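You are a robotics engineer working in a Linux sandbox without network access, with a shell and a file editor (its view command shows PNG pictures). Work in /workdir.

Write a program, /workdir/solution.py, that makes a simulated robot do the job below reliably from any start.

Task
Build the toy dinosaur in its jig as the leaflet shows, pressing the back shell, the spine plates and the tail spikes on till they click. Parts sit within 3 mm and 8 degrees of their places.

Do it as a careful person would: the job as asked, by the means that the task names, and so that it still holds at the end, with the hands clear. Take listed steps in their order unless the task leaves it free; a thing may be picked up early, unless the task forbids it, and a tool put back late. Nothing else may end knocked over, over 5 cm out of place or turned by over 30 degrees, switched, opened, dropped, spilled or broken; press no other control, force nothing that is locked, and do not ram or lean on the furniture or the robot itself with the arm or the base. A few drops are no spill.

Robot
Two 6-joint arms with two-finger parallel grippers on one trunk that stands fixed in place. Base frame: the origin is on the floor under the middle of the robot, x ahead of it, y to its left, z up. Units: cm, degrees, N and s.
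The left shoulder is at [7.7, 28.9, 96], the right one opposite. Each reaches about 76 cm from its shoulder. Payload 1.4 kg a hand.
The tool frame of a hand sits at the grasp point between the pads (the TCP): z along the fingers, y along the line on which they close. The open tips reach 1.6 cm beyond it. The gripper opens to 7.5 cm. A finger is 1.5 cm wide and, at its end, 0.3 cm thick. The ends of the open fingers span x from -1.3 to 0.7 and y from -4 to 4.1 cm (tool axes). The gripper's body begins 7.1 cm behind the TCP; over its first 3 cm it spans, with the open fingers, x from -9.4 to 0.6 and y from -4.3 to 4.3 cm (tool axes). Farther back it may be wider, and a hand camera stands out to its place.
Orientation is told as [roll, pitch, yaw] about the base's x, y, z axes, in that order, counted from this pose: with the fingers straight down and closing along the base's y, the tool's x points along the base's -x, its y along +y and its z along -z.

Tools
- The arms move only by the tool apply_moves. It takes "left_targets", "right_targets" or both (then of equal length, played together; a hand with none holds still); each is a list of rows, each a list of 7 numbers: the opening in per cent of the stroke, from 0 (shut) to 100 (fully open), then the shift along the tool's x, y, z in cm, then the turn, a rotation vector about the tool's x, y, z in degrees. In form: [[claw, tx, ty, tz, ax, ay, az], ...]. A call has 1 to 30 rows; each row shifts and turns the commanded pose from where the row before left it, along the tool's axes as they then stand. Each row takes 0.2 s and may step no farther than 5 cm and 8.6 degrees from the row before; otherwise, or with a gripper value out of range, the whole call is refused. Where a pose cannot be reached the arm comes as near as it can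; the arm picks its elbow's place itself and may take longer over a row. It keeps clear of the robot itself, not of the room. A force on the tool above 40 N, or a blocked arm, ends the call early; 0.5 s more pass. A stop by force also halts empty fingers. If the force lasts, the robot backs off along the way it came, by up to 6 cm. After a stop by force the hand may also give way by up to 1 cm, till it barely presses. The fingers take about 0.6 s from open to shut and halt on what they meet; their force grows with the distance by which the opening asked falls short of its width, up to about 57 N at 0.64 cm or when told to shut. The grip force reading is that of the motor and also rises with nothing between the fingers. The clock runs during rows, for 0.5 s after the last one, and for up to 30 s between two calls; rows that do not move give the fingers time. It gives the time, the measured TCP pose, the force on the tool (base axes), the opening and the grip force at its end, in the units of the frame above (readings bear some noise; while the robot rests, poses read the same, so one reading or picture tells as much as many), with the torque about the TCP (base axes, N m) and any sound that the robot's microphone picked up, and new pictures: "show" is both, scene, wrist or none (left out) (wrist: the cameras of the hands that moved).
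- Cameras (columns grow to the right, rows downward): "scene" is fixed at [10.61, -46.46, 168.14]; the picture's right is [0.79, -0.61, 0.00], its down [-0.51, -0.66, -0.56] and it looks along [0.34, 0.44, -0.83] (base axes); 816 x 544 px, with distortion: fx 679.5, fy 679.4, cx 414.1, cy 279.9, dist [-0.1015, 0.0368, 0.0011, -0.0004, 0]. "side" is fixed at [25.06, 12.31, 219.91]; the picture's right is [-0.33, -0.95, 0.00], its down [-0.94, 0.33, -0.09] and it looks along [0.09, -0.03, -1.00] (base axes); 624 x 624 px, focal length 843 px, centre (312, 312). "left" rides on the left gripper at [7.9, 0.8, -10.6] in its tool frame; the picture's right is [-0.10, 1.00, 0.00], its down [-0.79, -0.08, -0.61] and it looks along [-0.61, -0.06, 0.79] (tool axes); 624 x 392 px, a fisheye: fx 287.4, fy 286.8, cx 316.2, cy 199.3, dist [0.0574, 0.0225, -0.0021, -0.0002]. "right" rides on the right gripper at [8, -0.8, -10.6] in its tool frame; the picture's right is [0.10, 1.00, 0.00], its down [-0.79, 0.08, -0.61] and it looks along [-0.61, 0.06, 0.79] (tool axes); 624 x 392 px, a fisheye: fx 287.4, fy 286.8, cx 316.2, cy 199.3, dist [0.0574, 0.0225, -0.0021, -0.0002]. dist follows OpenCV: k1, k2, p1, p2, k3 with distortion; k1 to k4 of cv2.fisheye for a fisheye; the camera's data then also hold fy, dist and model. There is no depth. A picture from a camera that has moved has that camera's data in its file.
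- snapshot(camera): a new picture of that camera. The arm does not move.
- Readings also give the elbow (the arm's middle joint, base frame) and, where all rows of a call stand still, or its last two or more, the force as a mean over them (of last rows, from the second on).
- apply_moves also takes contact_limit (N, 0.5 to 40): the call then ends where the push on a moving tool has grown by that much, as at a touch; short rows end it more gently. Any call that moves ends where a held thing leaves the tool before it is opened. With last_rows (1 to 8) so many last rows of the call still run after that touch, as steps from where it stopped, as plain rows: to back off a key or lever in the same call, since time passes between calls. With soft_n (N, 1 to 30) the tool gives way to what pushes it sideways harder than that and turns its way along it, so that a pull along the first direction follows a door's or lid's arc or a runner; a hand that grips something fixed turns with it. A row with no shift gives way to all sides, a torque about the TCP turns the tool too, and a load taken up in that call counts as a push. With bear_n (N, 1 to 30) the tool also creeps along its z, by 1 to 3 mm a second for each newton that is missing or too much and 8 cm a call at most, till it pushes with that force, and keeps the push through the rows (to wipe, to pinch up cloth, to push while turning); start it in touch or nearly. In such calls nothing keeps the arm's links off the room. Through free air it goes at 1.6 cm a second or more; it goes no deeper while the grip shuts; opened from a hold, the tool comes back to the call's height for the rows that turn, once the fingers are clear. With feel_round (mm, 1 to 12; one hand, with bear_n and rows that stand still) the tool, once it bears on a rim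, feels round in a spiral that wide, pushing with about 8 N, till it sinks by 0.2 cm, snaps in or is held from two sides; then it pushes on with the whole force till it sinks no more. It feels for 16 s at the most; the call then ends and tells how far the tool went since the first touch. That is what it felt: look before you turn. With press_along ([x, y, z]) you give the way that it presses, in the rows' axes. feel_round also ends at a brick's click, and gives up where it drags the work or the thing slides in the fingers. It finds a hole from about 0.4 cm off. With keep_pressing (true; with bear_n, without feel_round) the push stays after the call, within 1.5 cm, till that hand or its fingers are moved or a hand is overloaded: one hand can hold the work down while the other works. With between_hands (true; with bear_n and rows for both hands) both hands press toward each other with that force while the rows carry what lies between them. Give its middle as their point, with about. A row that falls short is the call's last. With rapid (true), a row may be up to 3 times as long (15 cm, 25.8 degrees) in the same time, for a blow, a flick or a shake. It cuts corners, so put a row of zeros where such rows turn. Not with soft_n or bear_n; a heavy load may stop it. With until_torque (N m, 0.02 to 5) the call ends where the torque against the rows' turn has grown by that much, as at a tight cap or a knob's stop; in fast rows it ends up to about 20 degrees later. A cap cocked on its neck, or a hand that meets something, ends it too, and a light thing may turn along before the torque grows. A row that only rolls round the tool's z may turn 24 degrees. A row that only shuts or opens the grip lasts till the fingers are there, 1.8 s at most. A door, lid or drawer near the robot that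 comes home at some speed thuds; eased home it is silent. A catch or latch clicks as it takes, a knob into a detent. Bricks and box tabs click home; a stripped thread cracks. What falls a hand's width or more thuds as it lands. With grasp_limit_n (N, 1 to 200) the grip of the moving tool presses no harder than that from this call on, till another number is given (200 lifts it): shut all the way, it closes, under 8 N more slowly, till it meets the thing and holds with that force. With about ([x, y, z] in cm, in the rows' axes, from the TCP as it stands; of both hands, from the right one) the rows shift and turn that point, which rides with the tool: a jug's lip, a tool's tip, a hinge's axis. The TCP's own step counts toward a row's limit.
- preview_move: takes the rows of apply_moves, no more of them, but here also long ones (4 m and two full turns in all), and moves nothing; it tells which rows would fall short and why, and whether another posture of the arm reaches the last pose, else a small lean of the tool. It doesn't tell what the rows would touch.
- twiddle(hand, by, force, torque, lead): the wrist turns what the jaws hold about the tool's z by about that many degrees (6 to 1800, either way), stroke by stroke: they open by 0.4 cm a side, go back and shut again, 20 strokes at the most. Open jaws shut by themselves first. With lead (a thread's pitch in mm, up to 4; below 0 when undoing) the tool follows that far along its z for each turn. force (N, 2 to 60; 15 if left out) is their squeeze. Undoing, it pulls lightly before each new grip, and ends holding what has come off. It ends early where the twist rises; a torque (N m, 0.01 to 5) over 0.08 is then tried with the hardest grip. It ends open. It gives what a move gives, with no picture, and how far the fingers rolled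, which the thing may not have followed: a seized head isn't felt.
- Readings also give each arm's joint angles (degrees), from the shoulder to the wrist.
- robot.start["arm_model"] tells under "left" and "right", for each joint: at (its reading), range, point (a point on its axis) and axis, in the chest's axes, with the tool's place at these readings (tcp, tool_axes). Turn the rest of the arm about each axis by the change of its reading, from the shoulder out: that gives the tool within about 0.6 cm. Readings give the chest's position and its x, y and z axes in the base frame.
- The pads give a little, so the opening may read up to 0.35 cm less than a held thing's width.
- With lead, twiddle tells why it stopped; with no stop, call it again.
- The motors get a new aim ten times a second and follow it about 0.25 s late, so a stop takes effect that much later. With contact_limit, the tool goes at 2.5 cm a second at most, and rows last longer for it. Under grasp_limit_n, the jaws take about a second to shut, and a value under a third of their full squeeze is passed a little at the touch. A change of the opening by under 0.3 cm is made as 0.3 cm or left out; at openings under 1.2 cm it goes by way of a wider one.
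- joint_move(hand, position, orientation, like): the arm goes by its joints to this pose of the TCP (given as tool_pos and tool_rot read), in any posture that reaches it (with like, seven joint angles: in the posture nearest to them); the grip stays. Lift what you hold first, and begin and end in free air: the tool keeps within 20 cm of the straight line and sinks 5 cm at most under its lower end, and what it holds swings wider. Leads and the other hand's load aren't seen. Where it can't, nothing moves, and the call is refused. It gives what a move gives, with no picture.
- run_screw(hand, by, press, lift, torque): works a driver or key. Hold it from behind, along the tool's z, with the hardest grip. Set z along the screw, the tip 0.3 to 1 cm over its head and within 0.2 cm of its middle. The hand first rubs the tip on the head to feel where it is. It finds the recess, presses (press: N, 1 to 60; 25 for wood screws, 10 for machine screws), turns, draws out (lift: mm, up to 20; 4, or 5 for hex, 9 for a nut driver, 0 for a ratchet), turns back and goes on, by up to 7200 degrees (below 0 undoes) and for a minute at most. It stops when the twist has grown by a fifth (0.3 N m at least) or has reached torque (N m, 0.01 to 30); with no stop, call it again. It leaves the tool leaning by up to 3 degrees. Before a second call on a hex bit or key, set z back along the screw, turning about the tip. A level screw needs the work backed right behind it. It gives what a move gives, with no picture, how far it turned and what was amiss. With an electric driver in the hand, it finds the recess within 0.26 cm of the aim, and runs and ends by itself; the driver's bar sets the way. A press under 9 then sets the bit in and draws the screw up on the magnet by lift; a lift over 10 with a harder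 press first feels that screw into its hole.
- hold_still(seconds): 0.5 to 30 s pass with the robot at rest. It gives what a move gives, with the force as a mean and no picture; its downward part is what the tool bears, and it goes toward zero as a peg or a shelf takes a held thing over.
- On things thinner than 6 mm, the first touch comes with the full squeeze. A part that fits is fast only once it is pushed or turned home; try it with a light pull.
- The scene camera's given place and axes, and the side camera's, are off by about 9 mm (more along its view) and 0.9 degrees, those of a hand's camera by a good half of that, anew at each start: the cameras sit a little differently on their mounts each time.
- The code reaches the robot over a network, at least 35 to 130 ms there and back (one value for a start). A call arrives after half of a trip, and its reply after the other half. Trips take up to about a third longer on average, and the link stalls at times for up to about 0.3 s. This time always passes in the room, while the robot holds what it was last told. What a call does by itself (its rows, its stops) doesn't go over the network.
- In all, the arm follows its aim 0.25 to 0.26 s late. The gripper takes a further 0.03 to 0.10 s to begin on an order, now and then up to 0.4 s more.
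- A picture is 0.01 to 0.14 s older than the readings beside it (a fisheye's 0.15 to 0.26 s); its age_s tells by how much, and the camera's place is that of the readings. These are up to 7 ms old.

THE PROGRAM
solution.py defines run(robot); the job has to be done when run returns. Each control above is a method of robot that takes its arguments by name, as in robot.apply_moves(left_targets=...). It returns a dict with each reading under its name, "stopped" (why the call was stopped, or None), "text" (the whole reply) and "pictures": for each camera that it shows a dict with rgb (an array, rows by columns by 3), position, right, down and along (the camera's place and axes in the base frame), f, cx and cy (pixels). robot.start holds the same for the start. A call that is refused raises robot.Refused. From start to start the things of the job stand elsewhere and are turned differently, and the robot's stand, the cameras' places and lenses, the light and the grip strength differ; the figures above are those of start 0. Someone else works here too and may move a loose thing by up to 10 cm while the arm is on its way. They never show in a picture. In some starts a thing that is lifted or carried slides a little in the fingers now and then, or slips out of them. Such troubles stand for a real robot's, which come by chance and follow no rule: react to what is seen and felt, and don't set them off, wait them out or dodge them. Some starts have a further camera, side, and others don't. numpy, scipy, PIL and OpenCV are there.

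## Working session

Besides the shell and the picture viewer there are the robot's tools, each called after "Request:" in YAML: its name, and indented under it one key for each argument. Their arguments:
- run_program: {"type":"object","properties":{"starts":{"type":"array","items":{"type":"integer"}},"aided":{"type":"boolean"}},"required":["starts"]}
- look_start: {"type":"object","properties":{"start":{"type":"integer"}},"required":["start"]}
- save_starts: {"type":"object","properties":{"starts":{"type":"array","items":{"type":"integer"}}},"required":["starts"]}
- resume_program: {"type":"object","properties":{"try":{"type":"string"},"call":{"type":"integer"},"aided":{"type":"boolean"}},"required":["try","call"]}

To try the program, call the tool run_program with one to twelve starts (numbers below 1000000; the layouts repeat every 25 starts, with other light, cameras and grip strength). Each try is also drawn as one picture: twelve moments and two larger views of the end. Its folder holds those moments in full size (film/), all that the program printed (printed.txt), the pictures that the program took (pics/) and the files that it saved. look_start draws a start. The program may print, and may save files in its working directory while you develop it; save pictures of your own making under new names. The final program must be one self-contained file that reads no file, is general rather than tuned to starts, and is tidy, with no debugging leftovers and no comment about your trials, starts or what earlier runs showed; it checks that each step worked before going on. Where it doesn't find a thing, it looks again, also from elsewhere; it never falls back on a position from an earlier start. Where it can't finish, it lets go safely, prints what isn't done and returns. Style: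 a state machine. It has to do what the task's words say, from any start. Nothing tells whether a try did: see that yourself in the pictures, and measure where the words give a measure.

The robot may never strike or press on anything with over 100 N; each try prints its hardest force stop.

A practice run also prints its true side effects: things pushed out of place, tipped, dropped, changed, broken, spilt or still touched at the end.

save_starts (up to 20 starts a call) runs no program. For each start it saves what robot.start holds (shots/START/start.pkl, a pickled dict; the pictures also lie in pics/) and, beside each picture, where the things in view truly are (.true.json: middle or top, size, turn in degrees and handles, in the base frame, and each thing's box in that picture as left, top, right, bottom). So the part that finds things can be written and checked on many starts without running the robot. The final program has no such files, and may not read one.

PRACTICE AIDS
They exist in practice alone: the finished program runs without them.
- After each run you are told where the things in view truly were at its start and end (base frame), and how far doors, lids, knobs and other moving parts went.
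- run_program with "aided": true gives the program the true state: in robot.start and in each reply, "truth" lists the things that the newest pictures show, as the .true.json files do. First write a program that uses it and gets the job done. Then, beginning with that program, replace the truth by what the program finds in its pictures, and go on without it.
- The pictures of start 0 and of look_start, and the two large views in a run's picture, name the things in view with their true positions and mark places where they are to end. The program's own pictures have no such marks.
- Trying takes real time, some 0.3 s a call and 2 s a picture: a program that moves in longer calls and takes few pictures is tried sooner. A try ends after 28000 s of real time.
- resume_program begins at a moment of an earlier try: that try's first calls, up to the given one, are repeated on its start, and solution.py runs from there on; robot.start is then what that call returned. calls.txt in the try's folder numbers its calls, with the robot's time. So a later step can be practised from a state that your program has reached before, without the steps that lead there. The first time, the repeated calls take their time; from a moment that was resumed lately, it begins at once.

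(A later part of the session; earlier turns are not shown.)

```bash
cd /workdir && cat src/c_fitting.py src/d_kinematics.py
```

```text
# ---------------------------------------------------------------- pictures and fitting

LENS_CIRCLE = 345
EDGE_SWELL = 0.3


class View:
    """One picture of a hand camera, with the camera's pose in the world."""

    def __init__(self, picture, frame, balance=(0.0, 0.0)):
        rgb = picture["rgb"].astype(np.float32)
        balanced = (rgb + 10) * np.exp(-np.insert(balance, 1, 0.0)).astype(np.float32) - 10
        self.image = balanced + np.maximum(rgb - balanced, 0) * np.clip((rgb - 225) / 30, 0, 1)
        self.focal = np.array([picture["f"], picture.get("fy", picture["f"])])
        self.middle = np.array([picture["cx"], picture["cy"]])
        self.bend = np.r_[picture["dist"][3::-1], 1.0]
        self.size = np.array(self.image.shape[1::-1])
        self.pose = frame
        self.pivot = np.array([0.0, 0.0, 13.0])
        self.prior = None
        self.riders = []

    @property
    def eye(self):
        return self.pose[:3, 3]

    @property
    def blockers(self):
        """The bodies that ride with the camera, placed in the world."""
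        return [Body(rider.shape, self.pose @ rider.pose) for rider in self.riders]

    def project(self, points):
        local = (points - self.eye) @ self.pose[:3, :3]
        across = np.maximum(np.hypot(local[..., 0], local[..., 1]), 1e-9)
        angle = np.minimum(np.arctan2(across, local[..., 2]), 1.5)
        scale = angle * np.polyval(self.bend, angle ** 2) / across
        return local[..., :2] * scale[..., None] * self.focal + self.middle

    def rays(self, pixels):
        flat = (np.asarray(pixels, float) - self.middle) / self.focal
        radius = np.maximum(np.linalg.norm(flat, axis=-1, keepdims=True), 1e-9)
        angle = radius
        for _ in range(8):
            angle = radius / np.polyval(self.bend, angle ** 2)
        return np.concatenate([flat / radius * np.sin(angle), np.cos(angle)], -1) @ self.pose[:3, :3].T

    def on_level(self, pixels, height):
        rays = self.rays(pixels)
        return self.eye + rays * ((height - self.eye[2]) / np.minimum(rays[..., 2:], -1e-3))

    def contains(self, pixels, margin=4):
        inside = ((pixels > margin) & (pixels < self.size - 1 - margin)).all(-1)
        return inside & (np.linalg.norm(pixels - self.size / 2, axis=-1) < LENS_CIRCLE - margin)

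    def faces(self, body, within=55):
        return length(body.centre - self.eye) < within and self.contains(self.project(body.centre), -15)

    def sample(self, pixels):
        pixels = pixels.astype(np.float32)
        return cv2.remap(self.image, pixels[..., 0], pixels[..., 1], cv2.INTER_LINEAR,
                         borderMode=cv2.BORDER_REPLICATE)

    def covered_by(self, bodies):
        """The pixels that the bodies' silhouettes cover."""
        canvas = np.zeros(self.image.shape[:2], np.uint8)
        for body in bodies:
            fill_silhouette(canvas, body.shape, self.project(carry(body.pose, body.shape.corners)))
        return canvas

    def open_pixels(self):
        """The pixels that neither the hand nor the lens's rim hides."""
        pixels = np.mgrid[:self.size[0], :self.size[1]].T
        return self.contains(pixels, 1) & (cv2.dilate(self.covered_by(self.blockers), np.ones((7, 7))) == 0)

    def paints(self):
        """The likeliest paint of each pixel, or -1."""
        smooth = cv2.GaussianBlur(self.image, (0, 0), 0.6)
        cells = chroma_cells(chroma(smooth))
        return np.where(glare(smooth) > 0.5, GLARE, LIKELIEST_PAINT[cells[..., 0], cells[..., 1]])


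def fill_silhouette(canvas, shape, pixels):
    for piece in np.split((np.clip(pixels, -3000, 3000) * 8).astype(np.int32), shape.breaks):
        cv2.fillConvexPoly(canvas, cv2.convexHull(piece), 1, shift=3)
    return canvas


def first_hit(bodies, eye, rays):
    """Distance, paint and index of the body that each ray meets first."""
    depth, paint, which = np.full(len(rays), np.inf), np.full(len(rays), -1), np.full(len(rays), -1)
    for index, body in enumerate(bodies):
        to_centre = body.centre - eye
        ahead, spare = rays @ to_centre, to_centre @ to_centre - body.shape.radius ** 2
        near = np.nonzero((spare < 0) | (ahead > 0) & (ahead ** 2 > spare))[0]
        if len(near):
            met, colour = body.shape.first_hit(carry(inverse(body.pose), eye), rays[near] @ body.pose[:3, :3])
            first = met < depth[near]
            near = near[first]
            depth[near], paint[near], which[near] = met[first], colour[first], index
    return depth, paint, which


class Outline:
    """The points of a body's contour that a view should show, and the edges found near them."""

    def __init__(self, view, body, scene, most=400):
        self.view, self.body, shape = view, body, body.shape
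        eye = carry(inverse(body.pose), view.eye)
        start, end = shape.vertices[shape.edges[:, 0]], shape.vertices[shape.edges[:, 1]]
        facing = ((eye - start)[:, None] * shape.sides).sum(2) > 0
        edge = np.nonzero(np.where(shape.is_rim, facing[:, 0], facing[:, 0] != facing[:, 1]))[0]
        start, end = start[edge], end[edge]
        spans = np.cumsum(np.linalg.norm(unit(start - eye) - unit(end - eye), axis=1)) * view.focal[0]
        self.spacing = max(1.5, spans[-1] / (3 * most))
        marks = np.arange(self.spacing / 2, spans[-1], self.spacing)
        slot = np.searchsorted(spans, marks)
        share = 1 - (spans[slot] - marks) / np.diff(spans, prepend=0)[slot]
        edge, along = edge[slot], (end - start)[slot]
        points = start[slot] + along * share[:, None]
        rim = shape.is_rim[edge]
        outward = unit(np.cross(along, points - eye))
        hint = np.where(rim[:, None], shape.sides[edge, 1], shape.sides[edge].sum(1))
        outward *= np.sign((outward * hint).sum(1))[:, None]
        outward = outward @ body.pose[:3, :3].T

        world = carry(body.pose, points)
        keep = np.nonzero(view.contains(view.project(world)))[0]
        keep = keep[self._visible(world[keep], outward[keep], rim[keep], shape.edge_paints[edge[keep]], scene)]
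        if len(keep) > most:
            self.spacing *= len(keep) / most
            keep = keep[np.linspace(0, len(keep) - 1, most).astype(int)]
        self.points, self.edge, self.share, self.rim = points[keep], edge[keep], share[keep], rim[keep]
        self.paint = shape.edge_paints[self.edge]
        self.pixels = view.project(world[keep])
        tangent = unit(view.project(world[keep] + 0.01 * unit(along[keep]) @ body.pose[:3, :3].T) - self.pixels)
        normals = tangent[:, ::-1] * [1, -1]
        push = view.project(world[keep] + 0.01 * outward[keep]) - self.pixels
        self.normals = normals * np.sign((normals * push).sum(1))[:, None]
        self.swell = 0.0
        self.support = np.zeros(len(keep))

    def __len__(self):
        return len(self.points)

    def _visible(self, world, outward, rim, paint, scene):
        eye = self.view.eye
        distance = np.linalg.norm(world - eye, axis=1)
        pixel = distance / self.view.focal[0]
        step = outward * (np.where(rim, 0.8, 1.6) * pixel)[:, None]
        bodies = [self.body] + [b for b in scene if b is not self.body] + self.view.blockers
        hits = first_hit(bodies, eye, unit(np.vstack([world - step, world + step]) - eye))
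        (near, far), (own_paint, other_paint), (owner, other) = (h.reshape(2, -1) for h in hits)
        slack = 0.12 + 6 * pixel
        clear = (owner == 0) & (own_paint == paint) & (far > distance - slack)
        return clear & np.where(rim, (near > distance - slack) & (other == 0) & (other_paint == paint),
                                (other_paint != paint) & (near > distance - 3 * slack))

    def search(self, reach):
        """Finds the likeliest edges within reach (pixels) along each normal."""
        step = 0.5 if reach <= 8 else 1.0
        gap = int(round(2 / step))
        offsets = np.arange(-reach - 3, reach + 3.01, step)
        line = self.pixels[:, None] + offsets[:, None] * self.normals[:, None]
        side = (self.normals[:, ::-1] * [1, -1])[:, None]
        profile = sum(self.view.sample(line + k * side) for k in (-1, 0, 1)) / 3
        slope = ndimage.gaussian_filter1d(profile, 0.8 / step, axis=1, order=1) / step
        inner, outer = np.roll(profile, gap, 1), np.roll(profile, -gap, 1)
        grey = slope.mean(2)
        strength = np.sqrt(0.5 * grey ** 2 + 2 * ((slope - grey[..., None]) ** 2).sum(2))
        contrast = strength / ((inner + outer).mean(2) / 2 + 25)
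        match = paint_match(profile, self.paint[:, None])
        within, beyond = np.roll(match, gap, 1), np.roll(match, -gap, 1)
        score = contrast ** 2 / (contrast ** 2 + 0.03 ** 2) * np.where(
            self.rim[:, None], within * (grey < 0), within * (1 - 0.8 * beyond))
        before, after = np.roll(strength, 1, 1), np.roll(strength, -1, 1)
        score *= (strength > before) & (strength >= after) & (np.abs(offsets) <= reach)
        score *= self.view.contains(line, 1)
        best = np.argsort(-score, axis=1)[:, :3]
        refined = offsets + step * np.clip((after - before) / np.maximum(
            4 * strength - 2 * (before + after), 1e-6), -0.5, 0.5)
        self.found = np.take_along_axis(refined, best, 1)
        self.scores = np.take_along_axis(score, best, 1)

    def equations(self, spread):
        """World points, their pixel gradients, the misses and the weights at this spread."""
        view, world = self.view, carry(self.body.pose, self.points)
        pixels = view.project(world + 1e-3 * np.vstack([np.zeros(3), np.eye(3)])[:, None])
        across = ((pixels - self.pixels) * self.normals).sum(2)
        gradient = (across[1:] - across[0]).T * 1e3
        misses = self.found - (across[0] + self.swell * ~self.rim)[:, None]
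        odds = self.scores * np.exp(-0.5 * (misses / spread) ** 2)
        self.support = odds.max(1)
        total = odds.sum(1) + 1e-12
        weight = total / (total + 0.15) * min(self.spacing, 8) / 8 / (0.45 * spread) ** 2
        return world, gradient, (odds * misses).sum(1) / total, weight


def adjust(outlines, free, spread):
    """One Gauss-Newton step on the free views and bodies. Returns their joint weight matrix."""
    size = 6 * len(free)
    normal, rhs = np.eye(size + len(outlines)) * 1e-6, np.zeros(size + len(outlines))
    slots = {id(item): 6 * k for k, item in enumerate(free)}
    for k, outline in enumerate(outlines):
        world, gradient, miss, weight = outline.equations(spread)
        columns, blocks = [size + k], [~outline.rim[:, None]]
        for item, sign in ((outline.body, 1), (outline.view, -1)):
            if id(item) in slots:
                lever = np.radians(np.cross(world - carry(item.pose, item.pivot), gradient))
                columns += range(slots[id(item)], slots[id(item)] + 6)
                blocks += [sign * gradient, sign * lever]
        jacobian = np.hstack(blocks)
        normal[np.ix_(columns, columns)] += jacobian.T @ (jacobian * weight[:, None])
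        rhs[columns] += jacobian.T @ (miss * weight)
        normal[size + k, size + k] += EDGE_SWELL ** -2
        rhs[size + k] -= outline.swell * EDGE_SWELL ** -2
    for k, item in enumerate(free):
        expected, weights = item.prior
        normal[6 * k:6 * k + 6, 6 * k:6 * k + 6] += weights
        rhs[6 * k:6 * k + 6] += weights @ twist_between(item.pose, expected, item.pivot)
    step = np.linalg.solve(normal, rhs)
    for k, item in enumerate(free):
        item.pose = twisted(item.pose, step[6 * k:6 * k + 6], carry(item.pose, item.pivot))
    for k, outline in enumerate(outlines):
        outline.swell += step[size + k]
    return normal


def fit(pairs, free, scene, reaches=(10, 4), most=400):
    """Moves the free views and bodies till each (view, body) pair's contour lies on the edges."""
    for reach in reaches:
        outlines = [o for o in (Outline(view, body, scene, most) for view, body in pairs) if len(o)]
        for outline in outlines:
            outline.search(reach)
        for spread in np.geomspace(0.6 * reach, max(0.8, 0.12 * reach), 6):
            normal = adjust(outlines, free, spread)
    covariance = np.linalg.inv(normal)
    for k, item in enumerate(free):
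        item.covariance = covariance[6 * k:6 * k + 6, 6 * k:6 * k + 6]
    return outlines


def support(outlines, body=None):
    """The share of the expected contour that the pictures bear out."""
    chosen = [o for o in outlines if body is None or o.body is body]
    return sum(o.support.sum() * o.spacing for o in chosen) / max(sum(len(o) * o.spacing for o in chosen), 20)


def pan_onto(view, bodies, scene, reach):
    """Turns the view by the shift of the whole picture that puts most contour on edges."""
    outlines = [o for o in (Outline(view, body, scene, 150) for body in bodies) if len(o)]
    if not outlines:
        return
    for outline in outlines:
        outline.search(reach)
    normals, found, pixels = (np.vstack([getattr(o, key) for o in outlines]) for key in ("normals", "found", "pixels"))
    scores = np.vstack([o.scores * o.spacing for o in outlines])
    shifts = np.array(list(itertools.product(np.arange(-reach, reach + 1, 2.0), repeat=2)))
    votes = (scores * np.exp(-0.5 * ((found - (shifts @ normals.T)[..., None]) / 4) ** 2)).max(2).sum(1)
    middle = pixels.mean(0)
    turn = np.degrees(np.cross(view.rays(middle + shifts[votes.argmax()]), view.rays(middle)))
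    view.pose = twisted(view.pose, np.r_[0, 0, 0, turn], view.eye)


# ---------------------------------------------------------------- kinematics

MOTORS = [0, 1, 3, 4, 5, 6]


def read_pose(reply, side):
    roll, pitch, yaw = reply[side + "_tool_rot"]
    return pose(reply[side + "_tool_pos"], rotation(Z * yaw) @ rotation(Y * pitch) @ rotation(X * roll)) @ DOWN


class Chain:
    """One arm's joints in the base frame. Angles and poses may come in batches."""

    def __init__(self, start, side):
        model = start["arm_model"][side]
        chest = pose(start["chest position"], np.array(start["chest axes"]).T)
        self.home = np.array(model["at"])[MOTORS]
        self.low, self.high = np.array(model["range"])[MOTORS].T
        self.safe = (np.maximum(self.low + 4, [-180, -60, 28, -90, 25, -180]),
                     np.minimum(self.high - 4, [180, 110, 170, 90, 155, 180]))
        self.points = carry(chest, np.array(model["point"])[MOTORS])
        self.axes = unit(np.array(model["axis"])[MOTORS] @ chest[:3, :3].T)
        left, _, right = np.linalg.svd(np.array(model["tool_axes"]).T)
        self.tool = chest @ pose(model["tcp"], left @ right)
        self.generators = np.zeros((6, 4, 4))
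        for generator, axis, point in zip(self.generators, self.axes, self.points):
            generator[:3, :3] = np.cross(np.eye(3), axis)
            generator[:3, 3] = np.cross(point, axis)

    def links(self, angles):
        """How each of the six links has moved from the home posture."""
        turn = np.radians(angles - self.home)[..., None, None]
        links = np.eye(4) + np.sin(turn) * self.generators + (1 - np.cos(turn)) * (self.generators @ self.generators)
        for k in range(1, 6):
            links[..., k, :, :] = links[..., k - 1, :, :] @ links[..., k, :, :]
        return links

    def forward(self, angles):
        return self.links(angles)[..., 5, :, :] @ self.tool

    def joints(self, angles):
        """The tool's pose, and a point on and the direction of each joint's axis."""
        links = self.links(angles)
        points = (links[..., :3, :3] @ self.points[..., None])[..., 0] + links[..., :3, 3]
        return links[..., 5, :, :] @ self.tool, points, (links[..., :3, :3] @ self.axes[..., None])[..., 0]

    def jacobian(self, angles):
        """The tool's pose, and its shift (cm) and turn (degrees) per degree of each joint."""
        tool, points, axes = self.joints(angles)
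        shift = np.radians(np.cross(axes, tool[..., None, :3, 3] - points))
        return tool, np.concatenate([shift, axes], -1).swapaxes(-1, -2)

    def solve(self, goal, angles=None, limits=None, turn_weight=0.3):
        """Joint angles for the goal, and by how much (about in cm) they miss it."""
        if angles is None:
            angles = self.first_guess(goal)
        low, high = limits or (self.low, self.high)
        scale = np.repeat([1, turn_weight], 3)
        for _ in range(14):
            tool, jacobian = self.jacobian(angles)
            turn = np.cross(tool[..., :3, :3], goal[..., :3, :3], axis=-2).sum(-1) / 2
            miss = np.concatenate([goal[..., :3, 3] - tool[..., :3, 3], np.degrees(turn)], -1) * scale
            if np.abs(miss).max() < 1e-4:
                break
            across = (jacobian * scale[:, None]).swapaxes(-1, -2)
            pull = across @ miss[..., None]
            free = ~np.where(pull[..., 0] < 0, angles <= low, angles >= high)[..., None]
            across = across * free
            step = np.linalg.solve(across @ across.swapaxes(-1, -2) + 2e-5 * np.eye(6), pull * free)[..., 0]
            step *= np.minimum(1, 25 / np.maximum(np.abs(step).max(-1, keepdims=True), 1e-9))
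            angles = np.clip(angles + step, low, high)
        flipped = (tool[..., :3, :3] * goal[..., :3, :3]).sum((-1, -2)) < 1
        return angles, np.linalg.norm(miss, axis=-1) + 30 * flipped

    def first_guess(self, goal):
        """A posture near the goal: the arm swung toward the wrist, the hand rolled to suit."""
        wrist = goal[..., :3, 3] - 16.7 * goal[..., :3, 2] - 4.4 * goal[..., :3, 0] - self.points[0]
        swing = np.arctan2(wrist[..., 1], wrist[..., 0])
        angles = np.zeros(swing.shape + (6,)) + [0, 40, 70, 60, 90, 0]
        angles[..., 0] = np.degrees(swing) * np.sign(self.axes[0, 2])
        outward = np.cos(swing) * goal[..., 0, 2] + np.sin(swing) * goal[..., 1, 2]
        angles[..., 3] -= np.degrees(np.arctan2(outward, -goal[..., 2, 2]))
        tool, _, axes = self.joints(angles)
        sine = (np.cross(tool[..., :3, 1], goal[..., :3, 1]) * axes[..., 5, :]).sum(-1)
        angles[..., 5] = np.degrees(np.arctan2(sine, (tool[..., :3, 1] * goal[..., :3, 1]).sum(-1)))
        return np.clip(angles, self.low, self.high)
```

```bash
cd /workdir && cat src/e_arm.py src/f_routes.py
```

```text
# ---------------------------------------------------------------- arms

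JOINT_STIFFNESS = np.radians([8000, 8000, 8000, 1000, 1000, 1000])  # N cm per degree
JOINT_FRICTION = np.array([0.18, 0.55, 0.35, 0.45, 0.2, 0.25])  # degrees by which a joint trails
GEAR_PLAY = 0.15
STROKE = 7.5
ROW_SHIFT, ROW_TURN = 3.5, 8.0
BALL_RADII = np.array([5, 6, 5, 4.7, 4.7, 5, 4.6, 4.2, 8, 4.5, 2])
LINK_BALLS = slice(0, 8)


class Calibration:
    """Where the tool truly is at given joint readings: a Kalman filter on the arm's flaws.

    Each joint has an offset, a passing drift, a flex under gravity and gear play.
    The arm's base and the tool each have a small twist besides.
    """

    DRIFT = np.array([0.1, 0.1, 0.12, 0.2, 0.15, 0.15])

    def __init__(self, chain, base):
        self.chain, self.base, self.tip = chain, base, np.eye(4)
        self.flaws = np.array([np.zeros(6), np.zeros(6), [0, 0.02, 0.015, 0.05, 0.05, 0],
                               [-GEAR_PLAY, 0, 0, 0, -0.07, -0.05]])
        self.covariance = np.diag(np.r_[0.8, 0.8, 0.8, 3, 3, 3, self.DRIFT, 0, 0.01, 0.01, 0.02, 0.02, 0,
                                        0.04, 0, 0, 0, 0.04, 0.04, 2.5, 2.5, 1.2, 0.4, 0.8, 1.5,
                                        0.15, 0.15, 0.15, 0.4, 0.4, 0.4] ** 2)
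        self.angles, self.play = chain.home, np.zeros(6)

    def _terms(self, angles):
        tool, points, axes = self.chain.joints(angles)
        masses = np.repeat((tool[..., :3, 3] - 9 * tool[..., :3, 2])[..., None, :], 6, -2)
        masses[..., 1, :] = (masses[..., 1, :] + points[..., 2, :]) / 2
        load = (axes * np.cross(masses - points, -Z)).sum(-1)
        return np.stack(np.broadcast_arrays(1.0, 1.0, load, self.play), -2)

    def _bend(self, angles):
        return (self.flaws * self._terms(angles)).sum(-2)

    def tool(self, angles):
        return self.base @ self.chain.forward(angles + self._bend(angles)) @ self.tip

    def balls(self, angles):
        """The centres of balls, of BALL_RADII, that cover the arm's links and its hand."""
        tool, points, _ = self.chain.joints(angles + self._bend(angles))
        shoulder, elbow, wrist, motor = np.moveaxis(points[..., 1:5, :], -2, 0)
        hand = np.moveaxis(carry(tool, [(-4.4, 0, -16.6), (-4.4, 0, -7), (0, 0, -1), (8, 0, -10.6)]), -2, 0)
        centres = [(shoulder + elbow) / 2, *np.linspace(elbow, wrist, 5), hand[0] + 6.5 * unit(motor - hand[0]), *hand]
        return carry(self.base, np.stack(centres, -2))

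    def solve(self, goal, near=None):
        """Joint readings that put the tool at a pose in the world, and by how much they miss it."""
        bent, miss = self.chain.solve(inverse(self.base) @ goal @ inverse(self.tip), near)
        return bent - self._bend(bent - self._bend(bent)), miss

    def advance(self, angles):
        """Takes in a new reading."""
        moved, self.angles = angles - self.angles, angles
        self.play = np.clip(self.play + moved / GEAR_PLAY, -1, 1)
        keep = np.ones(len(self.covariance))
        keep[6:12] = np.exp(-np.abs(moved) / 10 - 0.02)
        self.flaws[1] *= keep[6:12]
        self.covariance *= np.outer(keep, keep)
        self.covariance[6:12, 6:12] += np.diag(self.DRIFT ** 2 * (1 - keep[6:12] ** 2))

    def _sensitivity(self):
        tool, shoulder = self.tool(self.angles), carry(self.base, self.chain.points[0])
        jacobian = np.kron(np.eye(2), self.base[:3, :3]) @ self.chain.jacobian(self.angles + self._bend(self.angles))[1]
        base = np.eye(6)
        base[:3, 3:] = np.radians(np.cross(np.eye(3), tool[:3, 3] - shoulder)).T
        return np.hstack([*(jacobian * term for term in self._terms(self.angles)), base,
                          np.kron(np.eye(2), tool[:3, :3])])

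    def doubt(self):
        """The covariance of the tool's pose."""
        sensitivity = self._sensitivity()
        return sensitivity @ self.covariance @ sensitivity.T

    def learn(self, tool, covariance):
        """Takes in the tool's pose as fitted to a picture, with doubt() as its prior."""
        doubt = self.doubt()
        gain = self.covariance @ self._sensitivity().T @ np.linalg.inv(doubt)
        self.covariance -= gain @ (doubt - covariance) @ gain.T
        for _ in range(3):
            step = gain @ twist_between(self.tool(self.angles), tool)
            self.flaws += step[:24].reshape(4, 6)
            self.base = twisted(self.base, step[24:30], carry(self.base, self.chain.points[0]))
            self.tip = self.tip @ pose(step[30:33], rotation(step[33:]))


def camera_pose(picture):
    left, _, right = np.linalg.svd(np.array([picture["right"], picture["down"], picture["along"]]).T)
    return pose(picture["position"], left @ right)


class Arm:
    """Moves one hand by its joints and keeps track of where it is and what it holds."""

    def __init__(self, robot, side, base):
        self.robot, self.side = robot, side
        self.chain = Chain(robot.start, side)
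        self.calibration = Calibration(self.chain, base)
        self.mount = inverse(read_pose(robot.start, side)) @ camera_pose(robot.start["pictures"][side])
        self.balance = np.zeros(2)
        self.opening = STROKE
        self.held = self.grasp = self.partner = None
        self.sag, self.drag = np.zeros(6), np.zeros(6)
        self.read(robot.start)
        self.command = self.angles

    @property
    def angles(self):
        return self.calibration.angles

    @property
    def pose(self):
        """The tool's pose in the world, as last seen and carried on by the readings."""
        return self.calibration.tool(self.angles)

    def read(self, reply):
        self.reply, self.width = reply, reply[self.side + "_width"]
        rough = np.array(reply[self.side + "_joint angles"])[MOTORS]
        self.calibration.advance(self.chain.solve(read_pose(reply, self.side), rough)[0])

    def solve(self, goal):
        return self.calibration.solve(goal, self.angles)[0]

    def follow(self, postures, pace=1.0, **options):
        """Commands the joints through these postures. Returns whether they got to the last."""
        rows, reached = [], []
        for posture in postures:
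            start = reached[-1] if reached else self.command
            count = 1
            while True:
                between = np.linspace(start, posture, count + 1)
                frames = self.chain.forward(between)
                steps = [inverse(a) @ b for a, b in zip(frames, frames[1:])]
                steps = np.array([np.r_[step[:3, 3], rotation_vector(step[:3, :3])] for step in steps])
                excess = (np.linalg.norm(steps.reshape(-1, 2, 3), axis=2) / [ROW_SHIFT, ROW_TURN]).max() / pace
                if excess <= 1:
                    break
                count = int(count * excess) + 1
            rows += [[100 * self.opening / STROKE, *step] for step in steps.round(5).tolist()]
            reached += list(between[1:])
        for first in range(0, len(rows), 30):
            self.read(self.robot.apply_moves(**{self.side + "_targets": rows[first:first + 30]},
                                             **{"show": "none", **options}))
            self.command = reached[min(first + 30, len(rows)) - 1]
            if self.reply["stopped"] or "out of reach" in self.reply["text"]:
                self.command = self.angles + self.sag
                return False
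        return True

    def resync(self):
        """In free air, makes the robot's commanded pose the one that is reckoned with here."""
        frame = self.chain.forward(self.command)
        rot = frame @ DOWN
        turns = np.degrees([np.arctan2(rot[2, 1], rot[2, 2]), -np.arcsin(rot[2, 0]), np.arctan2(rot[1, 0], rot[0, 0])])
        self.read(self.robot.joint_move(hand=self.side, position=frame[:3, 3].tolist(), orientation=turns.tolist(),
                                        like=np.insert(self.command, 2, 0).tolist()))

    def line(self, goal):
        """Postures along the straight line from the tool's pose to the goal."""
        twist = twist_between(self.pose, goal)
        count = int(max(length(twist[:3]) / 1.5, length(twist[3:]) / 6)) + 1
        return self.solve(np.array([blend(self.pose, goal, (k + 1) / count) for k in range(count)]))

    def go(self, postures, gain=0.5, **options):
        """Goes through the postures, commanding ahead by what the joints lose to friction and sag."""
        commands, last = [], self.angles
        for posture in postures:
            self.drag = np.clip(self.drag + (posture - last) / 0.3, -1, 1)
            commands.append(posture + self.sag + self.drag * JOINT_FRICTION)
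            last = posture
        arrived = self.follow(commands, **options)
        if arrived:
            self.sag += gain * (last - self.angles)
        return arrived

    def step(self, goal, **options):
        """Goes straight to a pose in the world."""
        return self.go(self.line(goal), **options)

    def settle(self, goal, across, upward=0.15, point=(0, 0, 0), tries=6):
        """Steps to the goal till a point of the tool lies this near to where it should."""
        for _ in range(tries):
            miss = twist_between(self.pose, goal, point)
            if length(miss[:2]) < across and abs(miss[2]) < upward and length(miss[3:]) < 1:
                return True
            self.step(goal)
        return False

    def pushing(self, force, point):
        """By how much the command must lead the joints to press with a force at a point of the tool."""
        tool, jacobian = self.chain.jacobian(self.angles)
        force = self.calibration.base[:3, :3].T @ force
        torque = np.cross(tool[:3, :3] @ point, force)
        return (np.degrees(force @ jacobian[:3]) + torque @ jacobian[3:]) / JOINT_STIFFNESS

    def grip(self, opening, **options):
        self.opening = float(np.clip(opening, 0, STROKE))
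        return self.follow([self.command] * 2, **options)

    def view(self):
        """A new picture, from where the camera is believed to be."""
        self.follow([self.command], show="wrist")
        view = View(self.reply["pictures"][self.side], self.pose @ self.mount, self.balance)
        view.pivot = inverse(self.mount)[:3, 3]
        view.riders = gripper(inverse(self.mount), self.width)
        view.prior = (view.pose, np.linalg.inv(self.calibration.doubt()))
        return view

    def calibrate_mount(self):
        """Finds where the camera sits on the hand, from the fingers at several openings."""
        weights = stiffness(0.5, 0.4)
        for opening in (STROKE, 5.0, 3.0, 1.5):
            self.grip(opening)
            view = self.view()
            view.pose, view.riders = self.mount, []
            view.prior = (self.mount, weights)
            fingers = gripper(np.eye(4), self.width)
            fit([(view, finger) for finger in fingers[:2]], [view], fingers, (20, 10, 4, 3))
            self.mount, weights = view.pose, np.linalg.inv(view.covariance)


# ---------------------------------------------------------------- room and routes

def make_finger_points():
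    """Points on the finger at +y, close together near its tip."""
    levels, points, z = np.array(FINGER_LEVELS)[::-1].T, [], FINGER_LEVELS[0][0]
    while z > levels[0, 0]:
        spacing = 0.3 + 0.13 * (FINGER_LEVELS[0][0] - z)
        back, inner, outer = (np.interp(z, levels[0], column) for column in levels[1:])
        points += [(x, y, z) for x in np.linspace(back, 0.45, int((0.45 - back) / spacing) + 2) for y in (inner, outer)]
        z -= spacing
    return np.array(points)


FINGER_POINTS = make_finger_points()
PALM_POINTS = np.array([(x, y, z) for x in np.linspace(-9.4, 0.7, 7) for y in np.linspace(-4.4, 4.4, 6)
                        for z in (-6.9, -11) if z > -7 or abs(y) > 4 or x < -9])
WRIST_POINTS = np.vstack([level(z, 3.2, 3.2, 2, 8, -4.4) for z in (-13, -16, -20)])


def hand_points(arm, opening, load=None):
    """Points on the hand, its camera and its load (tool frame), and the room that each needs."""
    finger = FINGER_POINTS + Y * opening / 2
    points = np.vstack([finger, finger * [1, -1, 1], PALM_POINTS, WRIST_POINTS])
    needs = 0.07 * np.maximum(-points[:, 2], 0)
    rod = np.linspace(carry(arm.mount, -Z), (0, 0, -14), 5)
    carried = np.zeros((0, 3)) if load is None else load
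    return np.vstack([points, rod, carried]), np.r_[needs, 2.0, np.full(4, 1.4), np.zeros(len(carried))]


def room(points, needs, bodies, limit=1.0):
    """For each set of points, the least gap between them and the table or the bodies, up to a limit."""
    gaps, reach = points[..., 2] - TABLE_Z, limit + needs.max()
    corners = box(*np.c_[points.min((0, 1)), points.max((0, 1))].ravel())
    for body in bodies:
        to_body, (low, high) = inverse(body.pose), body.shape.bounds + [[-reach], [reach]]
        span = carry(to_body, corners)
        if (span.max(0) > low).all() and (span.min(0) < high).all():
            local = carry(to_body, points)
            near = ((local > low) & (local < high)).all(-1)
            gaps[near] = np.minimum(gaps[near], body.shape.clearance(local[near], reach))
    return np.minimum((gaps - needs).min(1), limit)


def room_from_robot(arm, angles):
    """For each posture, the gap between the hand and the robot's beam, shoulder and upper arm."""
    tools, joints, _ = arm.chain.joints(angles)
    hull = np.vstack([box(-0.4, 0.4, -4.1, 4.1, 1.6, 1.6)[::2], PALM.corners, WRIST_POINTS, arm.mount[:3, 3]])
    points = carry(tools, hull)
    beyond = np.abs(points - [0, 0, 81.2]) - [16.3, 44, 4.4]
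    gaps = np.linalg.norm(np.maximum(beyond, 0), axis=-1) + np.minimum(beyond.max(-1), 0)
    for start, end, radius in ((joints[:, 0] - 4 * Z, joints[:, 0] + 4 * Z, 7.3), (joints[:, 1], joints[:, 2], 4.4)):
        offset, along = points - start[:, None], (end - start)[:, None]
        share = np.clip((offset * along).sum(-1) / (along * along).sum(-1), 0, 1)
        gaps = np.minimum(gaps, np.linalg.norm(offset - share[..., None] * along, axis=-1) - radius)
    gaps[:, -1] -= 1.2
    return gaps.min(1)


def room_for_arm(arm, angles, scene):
    """For each posture, the least gap of the links to the fixtures and of the hand to the robot."""
    links = arm.calibration.balls(angles)[:, LINK_BALLS]
    return np.minimum(room(links, BALL_RADII[LINK_BALLS], scene.fixtures, 5.0), room_from_robot(arm, angles))


def room_from_partner(arm, angles):
    own, other = arm.calibration.balls(angles), arm.partner.calibration.balls(arm.partner.angles)
    return (np.linalg.norm(own[:, :, None] - other, axis=-1) - BALL_RADII - BALL_RADII[:, None]).min((1, 2))


def reach(arm, frames, scene):
    """Postures for poses in the world, and how awkward each is (inf where it is out of reach)."""
    angles, miss = arm.calibration.solve(frames)
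    low, high = arm.chain.safe
    spare, gap = np.minimum(angles - low, high - angles), room_for_arm(arm, angles, scene)
    cost = (np.maximum(1 - spare / [10, 10, 25, 10, 20, 8], 0) ** 2).sum(1) + np.maximum(1 - gap / 3, 0) ** 2
    return angles, np.where((miss < 0.02) & (spare.min(1) > 0) & (gap > 0.6), cost, np.inf)


def find_route(arm, goal, scene):
    """Postures that lead to the goal through free air, as low as is safe; or None."""
    load = None if arm.held is None else carry(arm.grasp, arm.held.shape.skin)
    points, needs = hand_points(arm, max(arm.opening, arm.width), load)
    ends, bodies = np.array([arm.angles, goal]), scene.bodies(arm.held)

    def gaps(postures):
        return np.min([room(carry(arm.calibration.tool(postures), points), needs, bodies, 2.0),
                       room_for_arm(arm, postures, scene) + 0.8, room_from_partner(arm, postures)], axis=0)

    def clear(route):
        marks = carry(arm.chain.forward(route), [(0, 0, 0), (9, 0, -10), (-9, 0, -10)])
        counts = np.linalg.norm(np.diff(marks, axis=0), axis=2).max(1) / 1.2 + 2
        path = np.vstack([np.linspace(a, b, int(n)) for a, b, n in zip(route, route[1:], counts)])
        away = np.linalg.norm(arm.chain.forward(path)[:, None, :3, 3] - marks[[0, -1], 0], axis=2)
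        wanted = np.minimum((end_gaps + 0.25 * away).min(1), 1.8)
        return all((gaps(path[k::3]) >= wanted[k::3]).all() for k in range(min(3, len(path))))

    end_gaps = np.minimum(gaps(ends), 1.4) - 0.3
    chance = np.random.default_rng(0)
    for attempt in range(80):
        lift = min(2.5 * attempt, 12.5) + chance.uniform(-12, 8) * (attempt > 5)
        shifts = Z * lift + chance.normal(0, 0.2 * attempt, (2, 3)) * [1, 1, 0.2] * (attempt > 5)
        frames = np.array([shifted(f, s) for f, s in zip(arm.chain.forward(ends), shifts)])
        route = np.vstack([ends[:1], arm.chain.solve(frames, ends, arm.chain.safe, 0.05)[0], ends[1:]])
        if clear(route):
            return route[1:]
    return None


def travel(arm, goal, scene):
    """Takes the arm to a posture by a free route. Returns whether it got there."""
    route = find_route(arm, goal, scene)
    return route is not None and arm.go(np.repeat(route, [2, 2, 1], axis=0))


def parking(arm, scene):
    """A folded posture, swung as far outward as the room allows."""
    postures = np.array([[swing, -12, 108, 62, 90, 0] for swing in range(-30, 31, 10)], float)
    return postures[np.argmax(np.minimum(room_for_arm(arm, postures, scene), 4.0))]


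def viewpoints(arm, target, distance, scene):
    """Free postures from which the camera sees a point, the steep and easy ones first."""
    outward = heading(target - carry(arm.calibration.base, arm.chain.points[0]))
    sight = carry(arm.mount, distance * unit([0, -0.15, 1]))
    yaws, pitches = np.array(list(itertools.product(range(-90, 91, 30), range(30, -41, -10)))).T
    frames = np.array([pose(target) @ turned(Z * (outward + yaw)) @ turned(Y * pitch) @ DOWN @ pose(-sight)
                       for yaw, pitch in zip(yaws, pitches)])
    angles, cost = reach(arm, frames, scene)
    points, needs = hand_points(arm, STROKE)
    free = np.minimum(room(carry(frames, points), needs, scene.bodies(), 2.5), room_for_arm(arm, angles, scene))
    cost += np.where(free < 2.5, np.inf, ((pitches - 30) / 25) ** 2 + (yaws / 70) ** 2)
    return [(cost[k], angles[k]) for k in np.argsort(cost) if np.isfinite(cost[k])]
```

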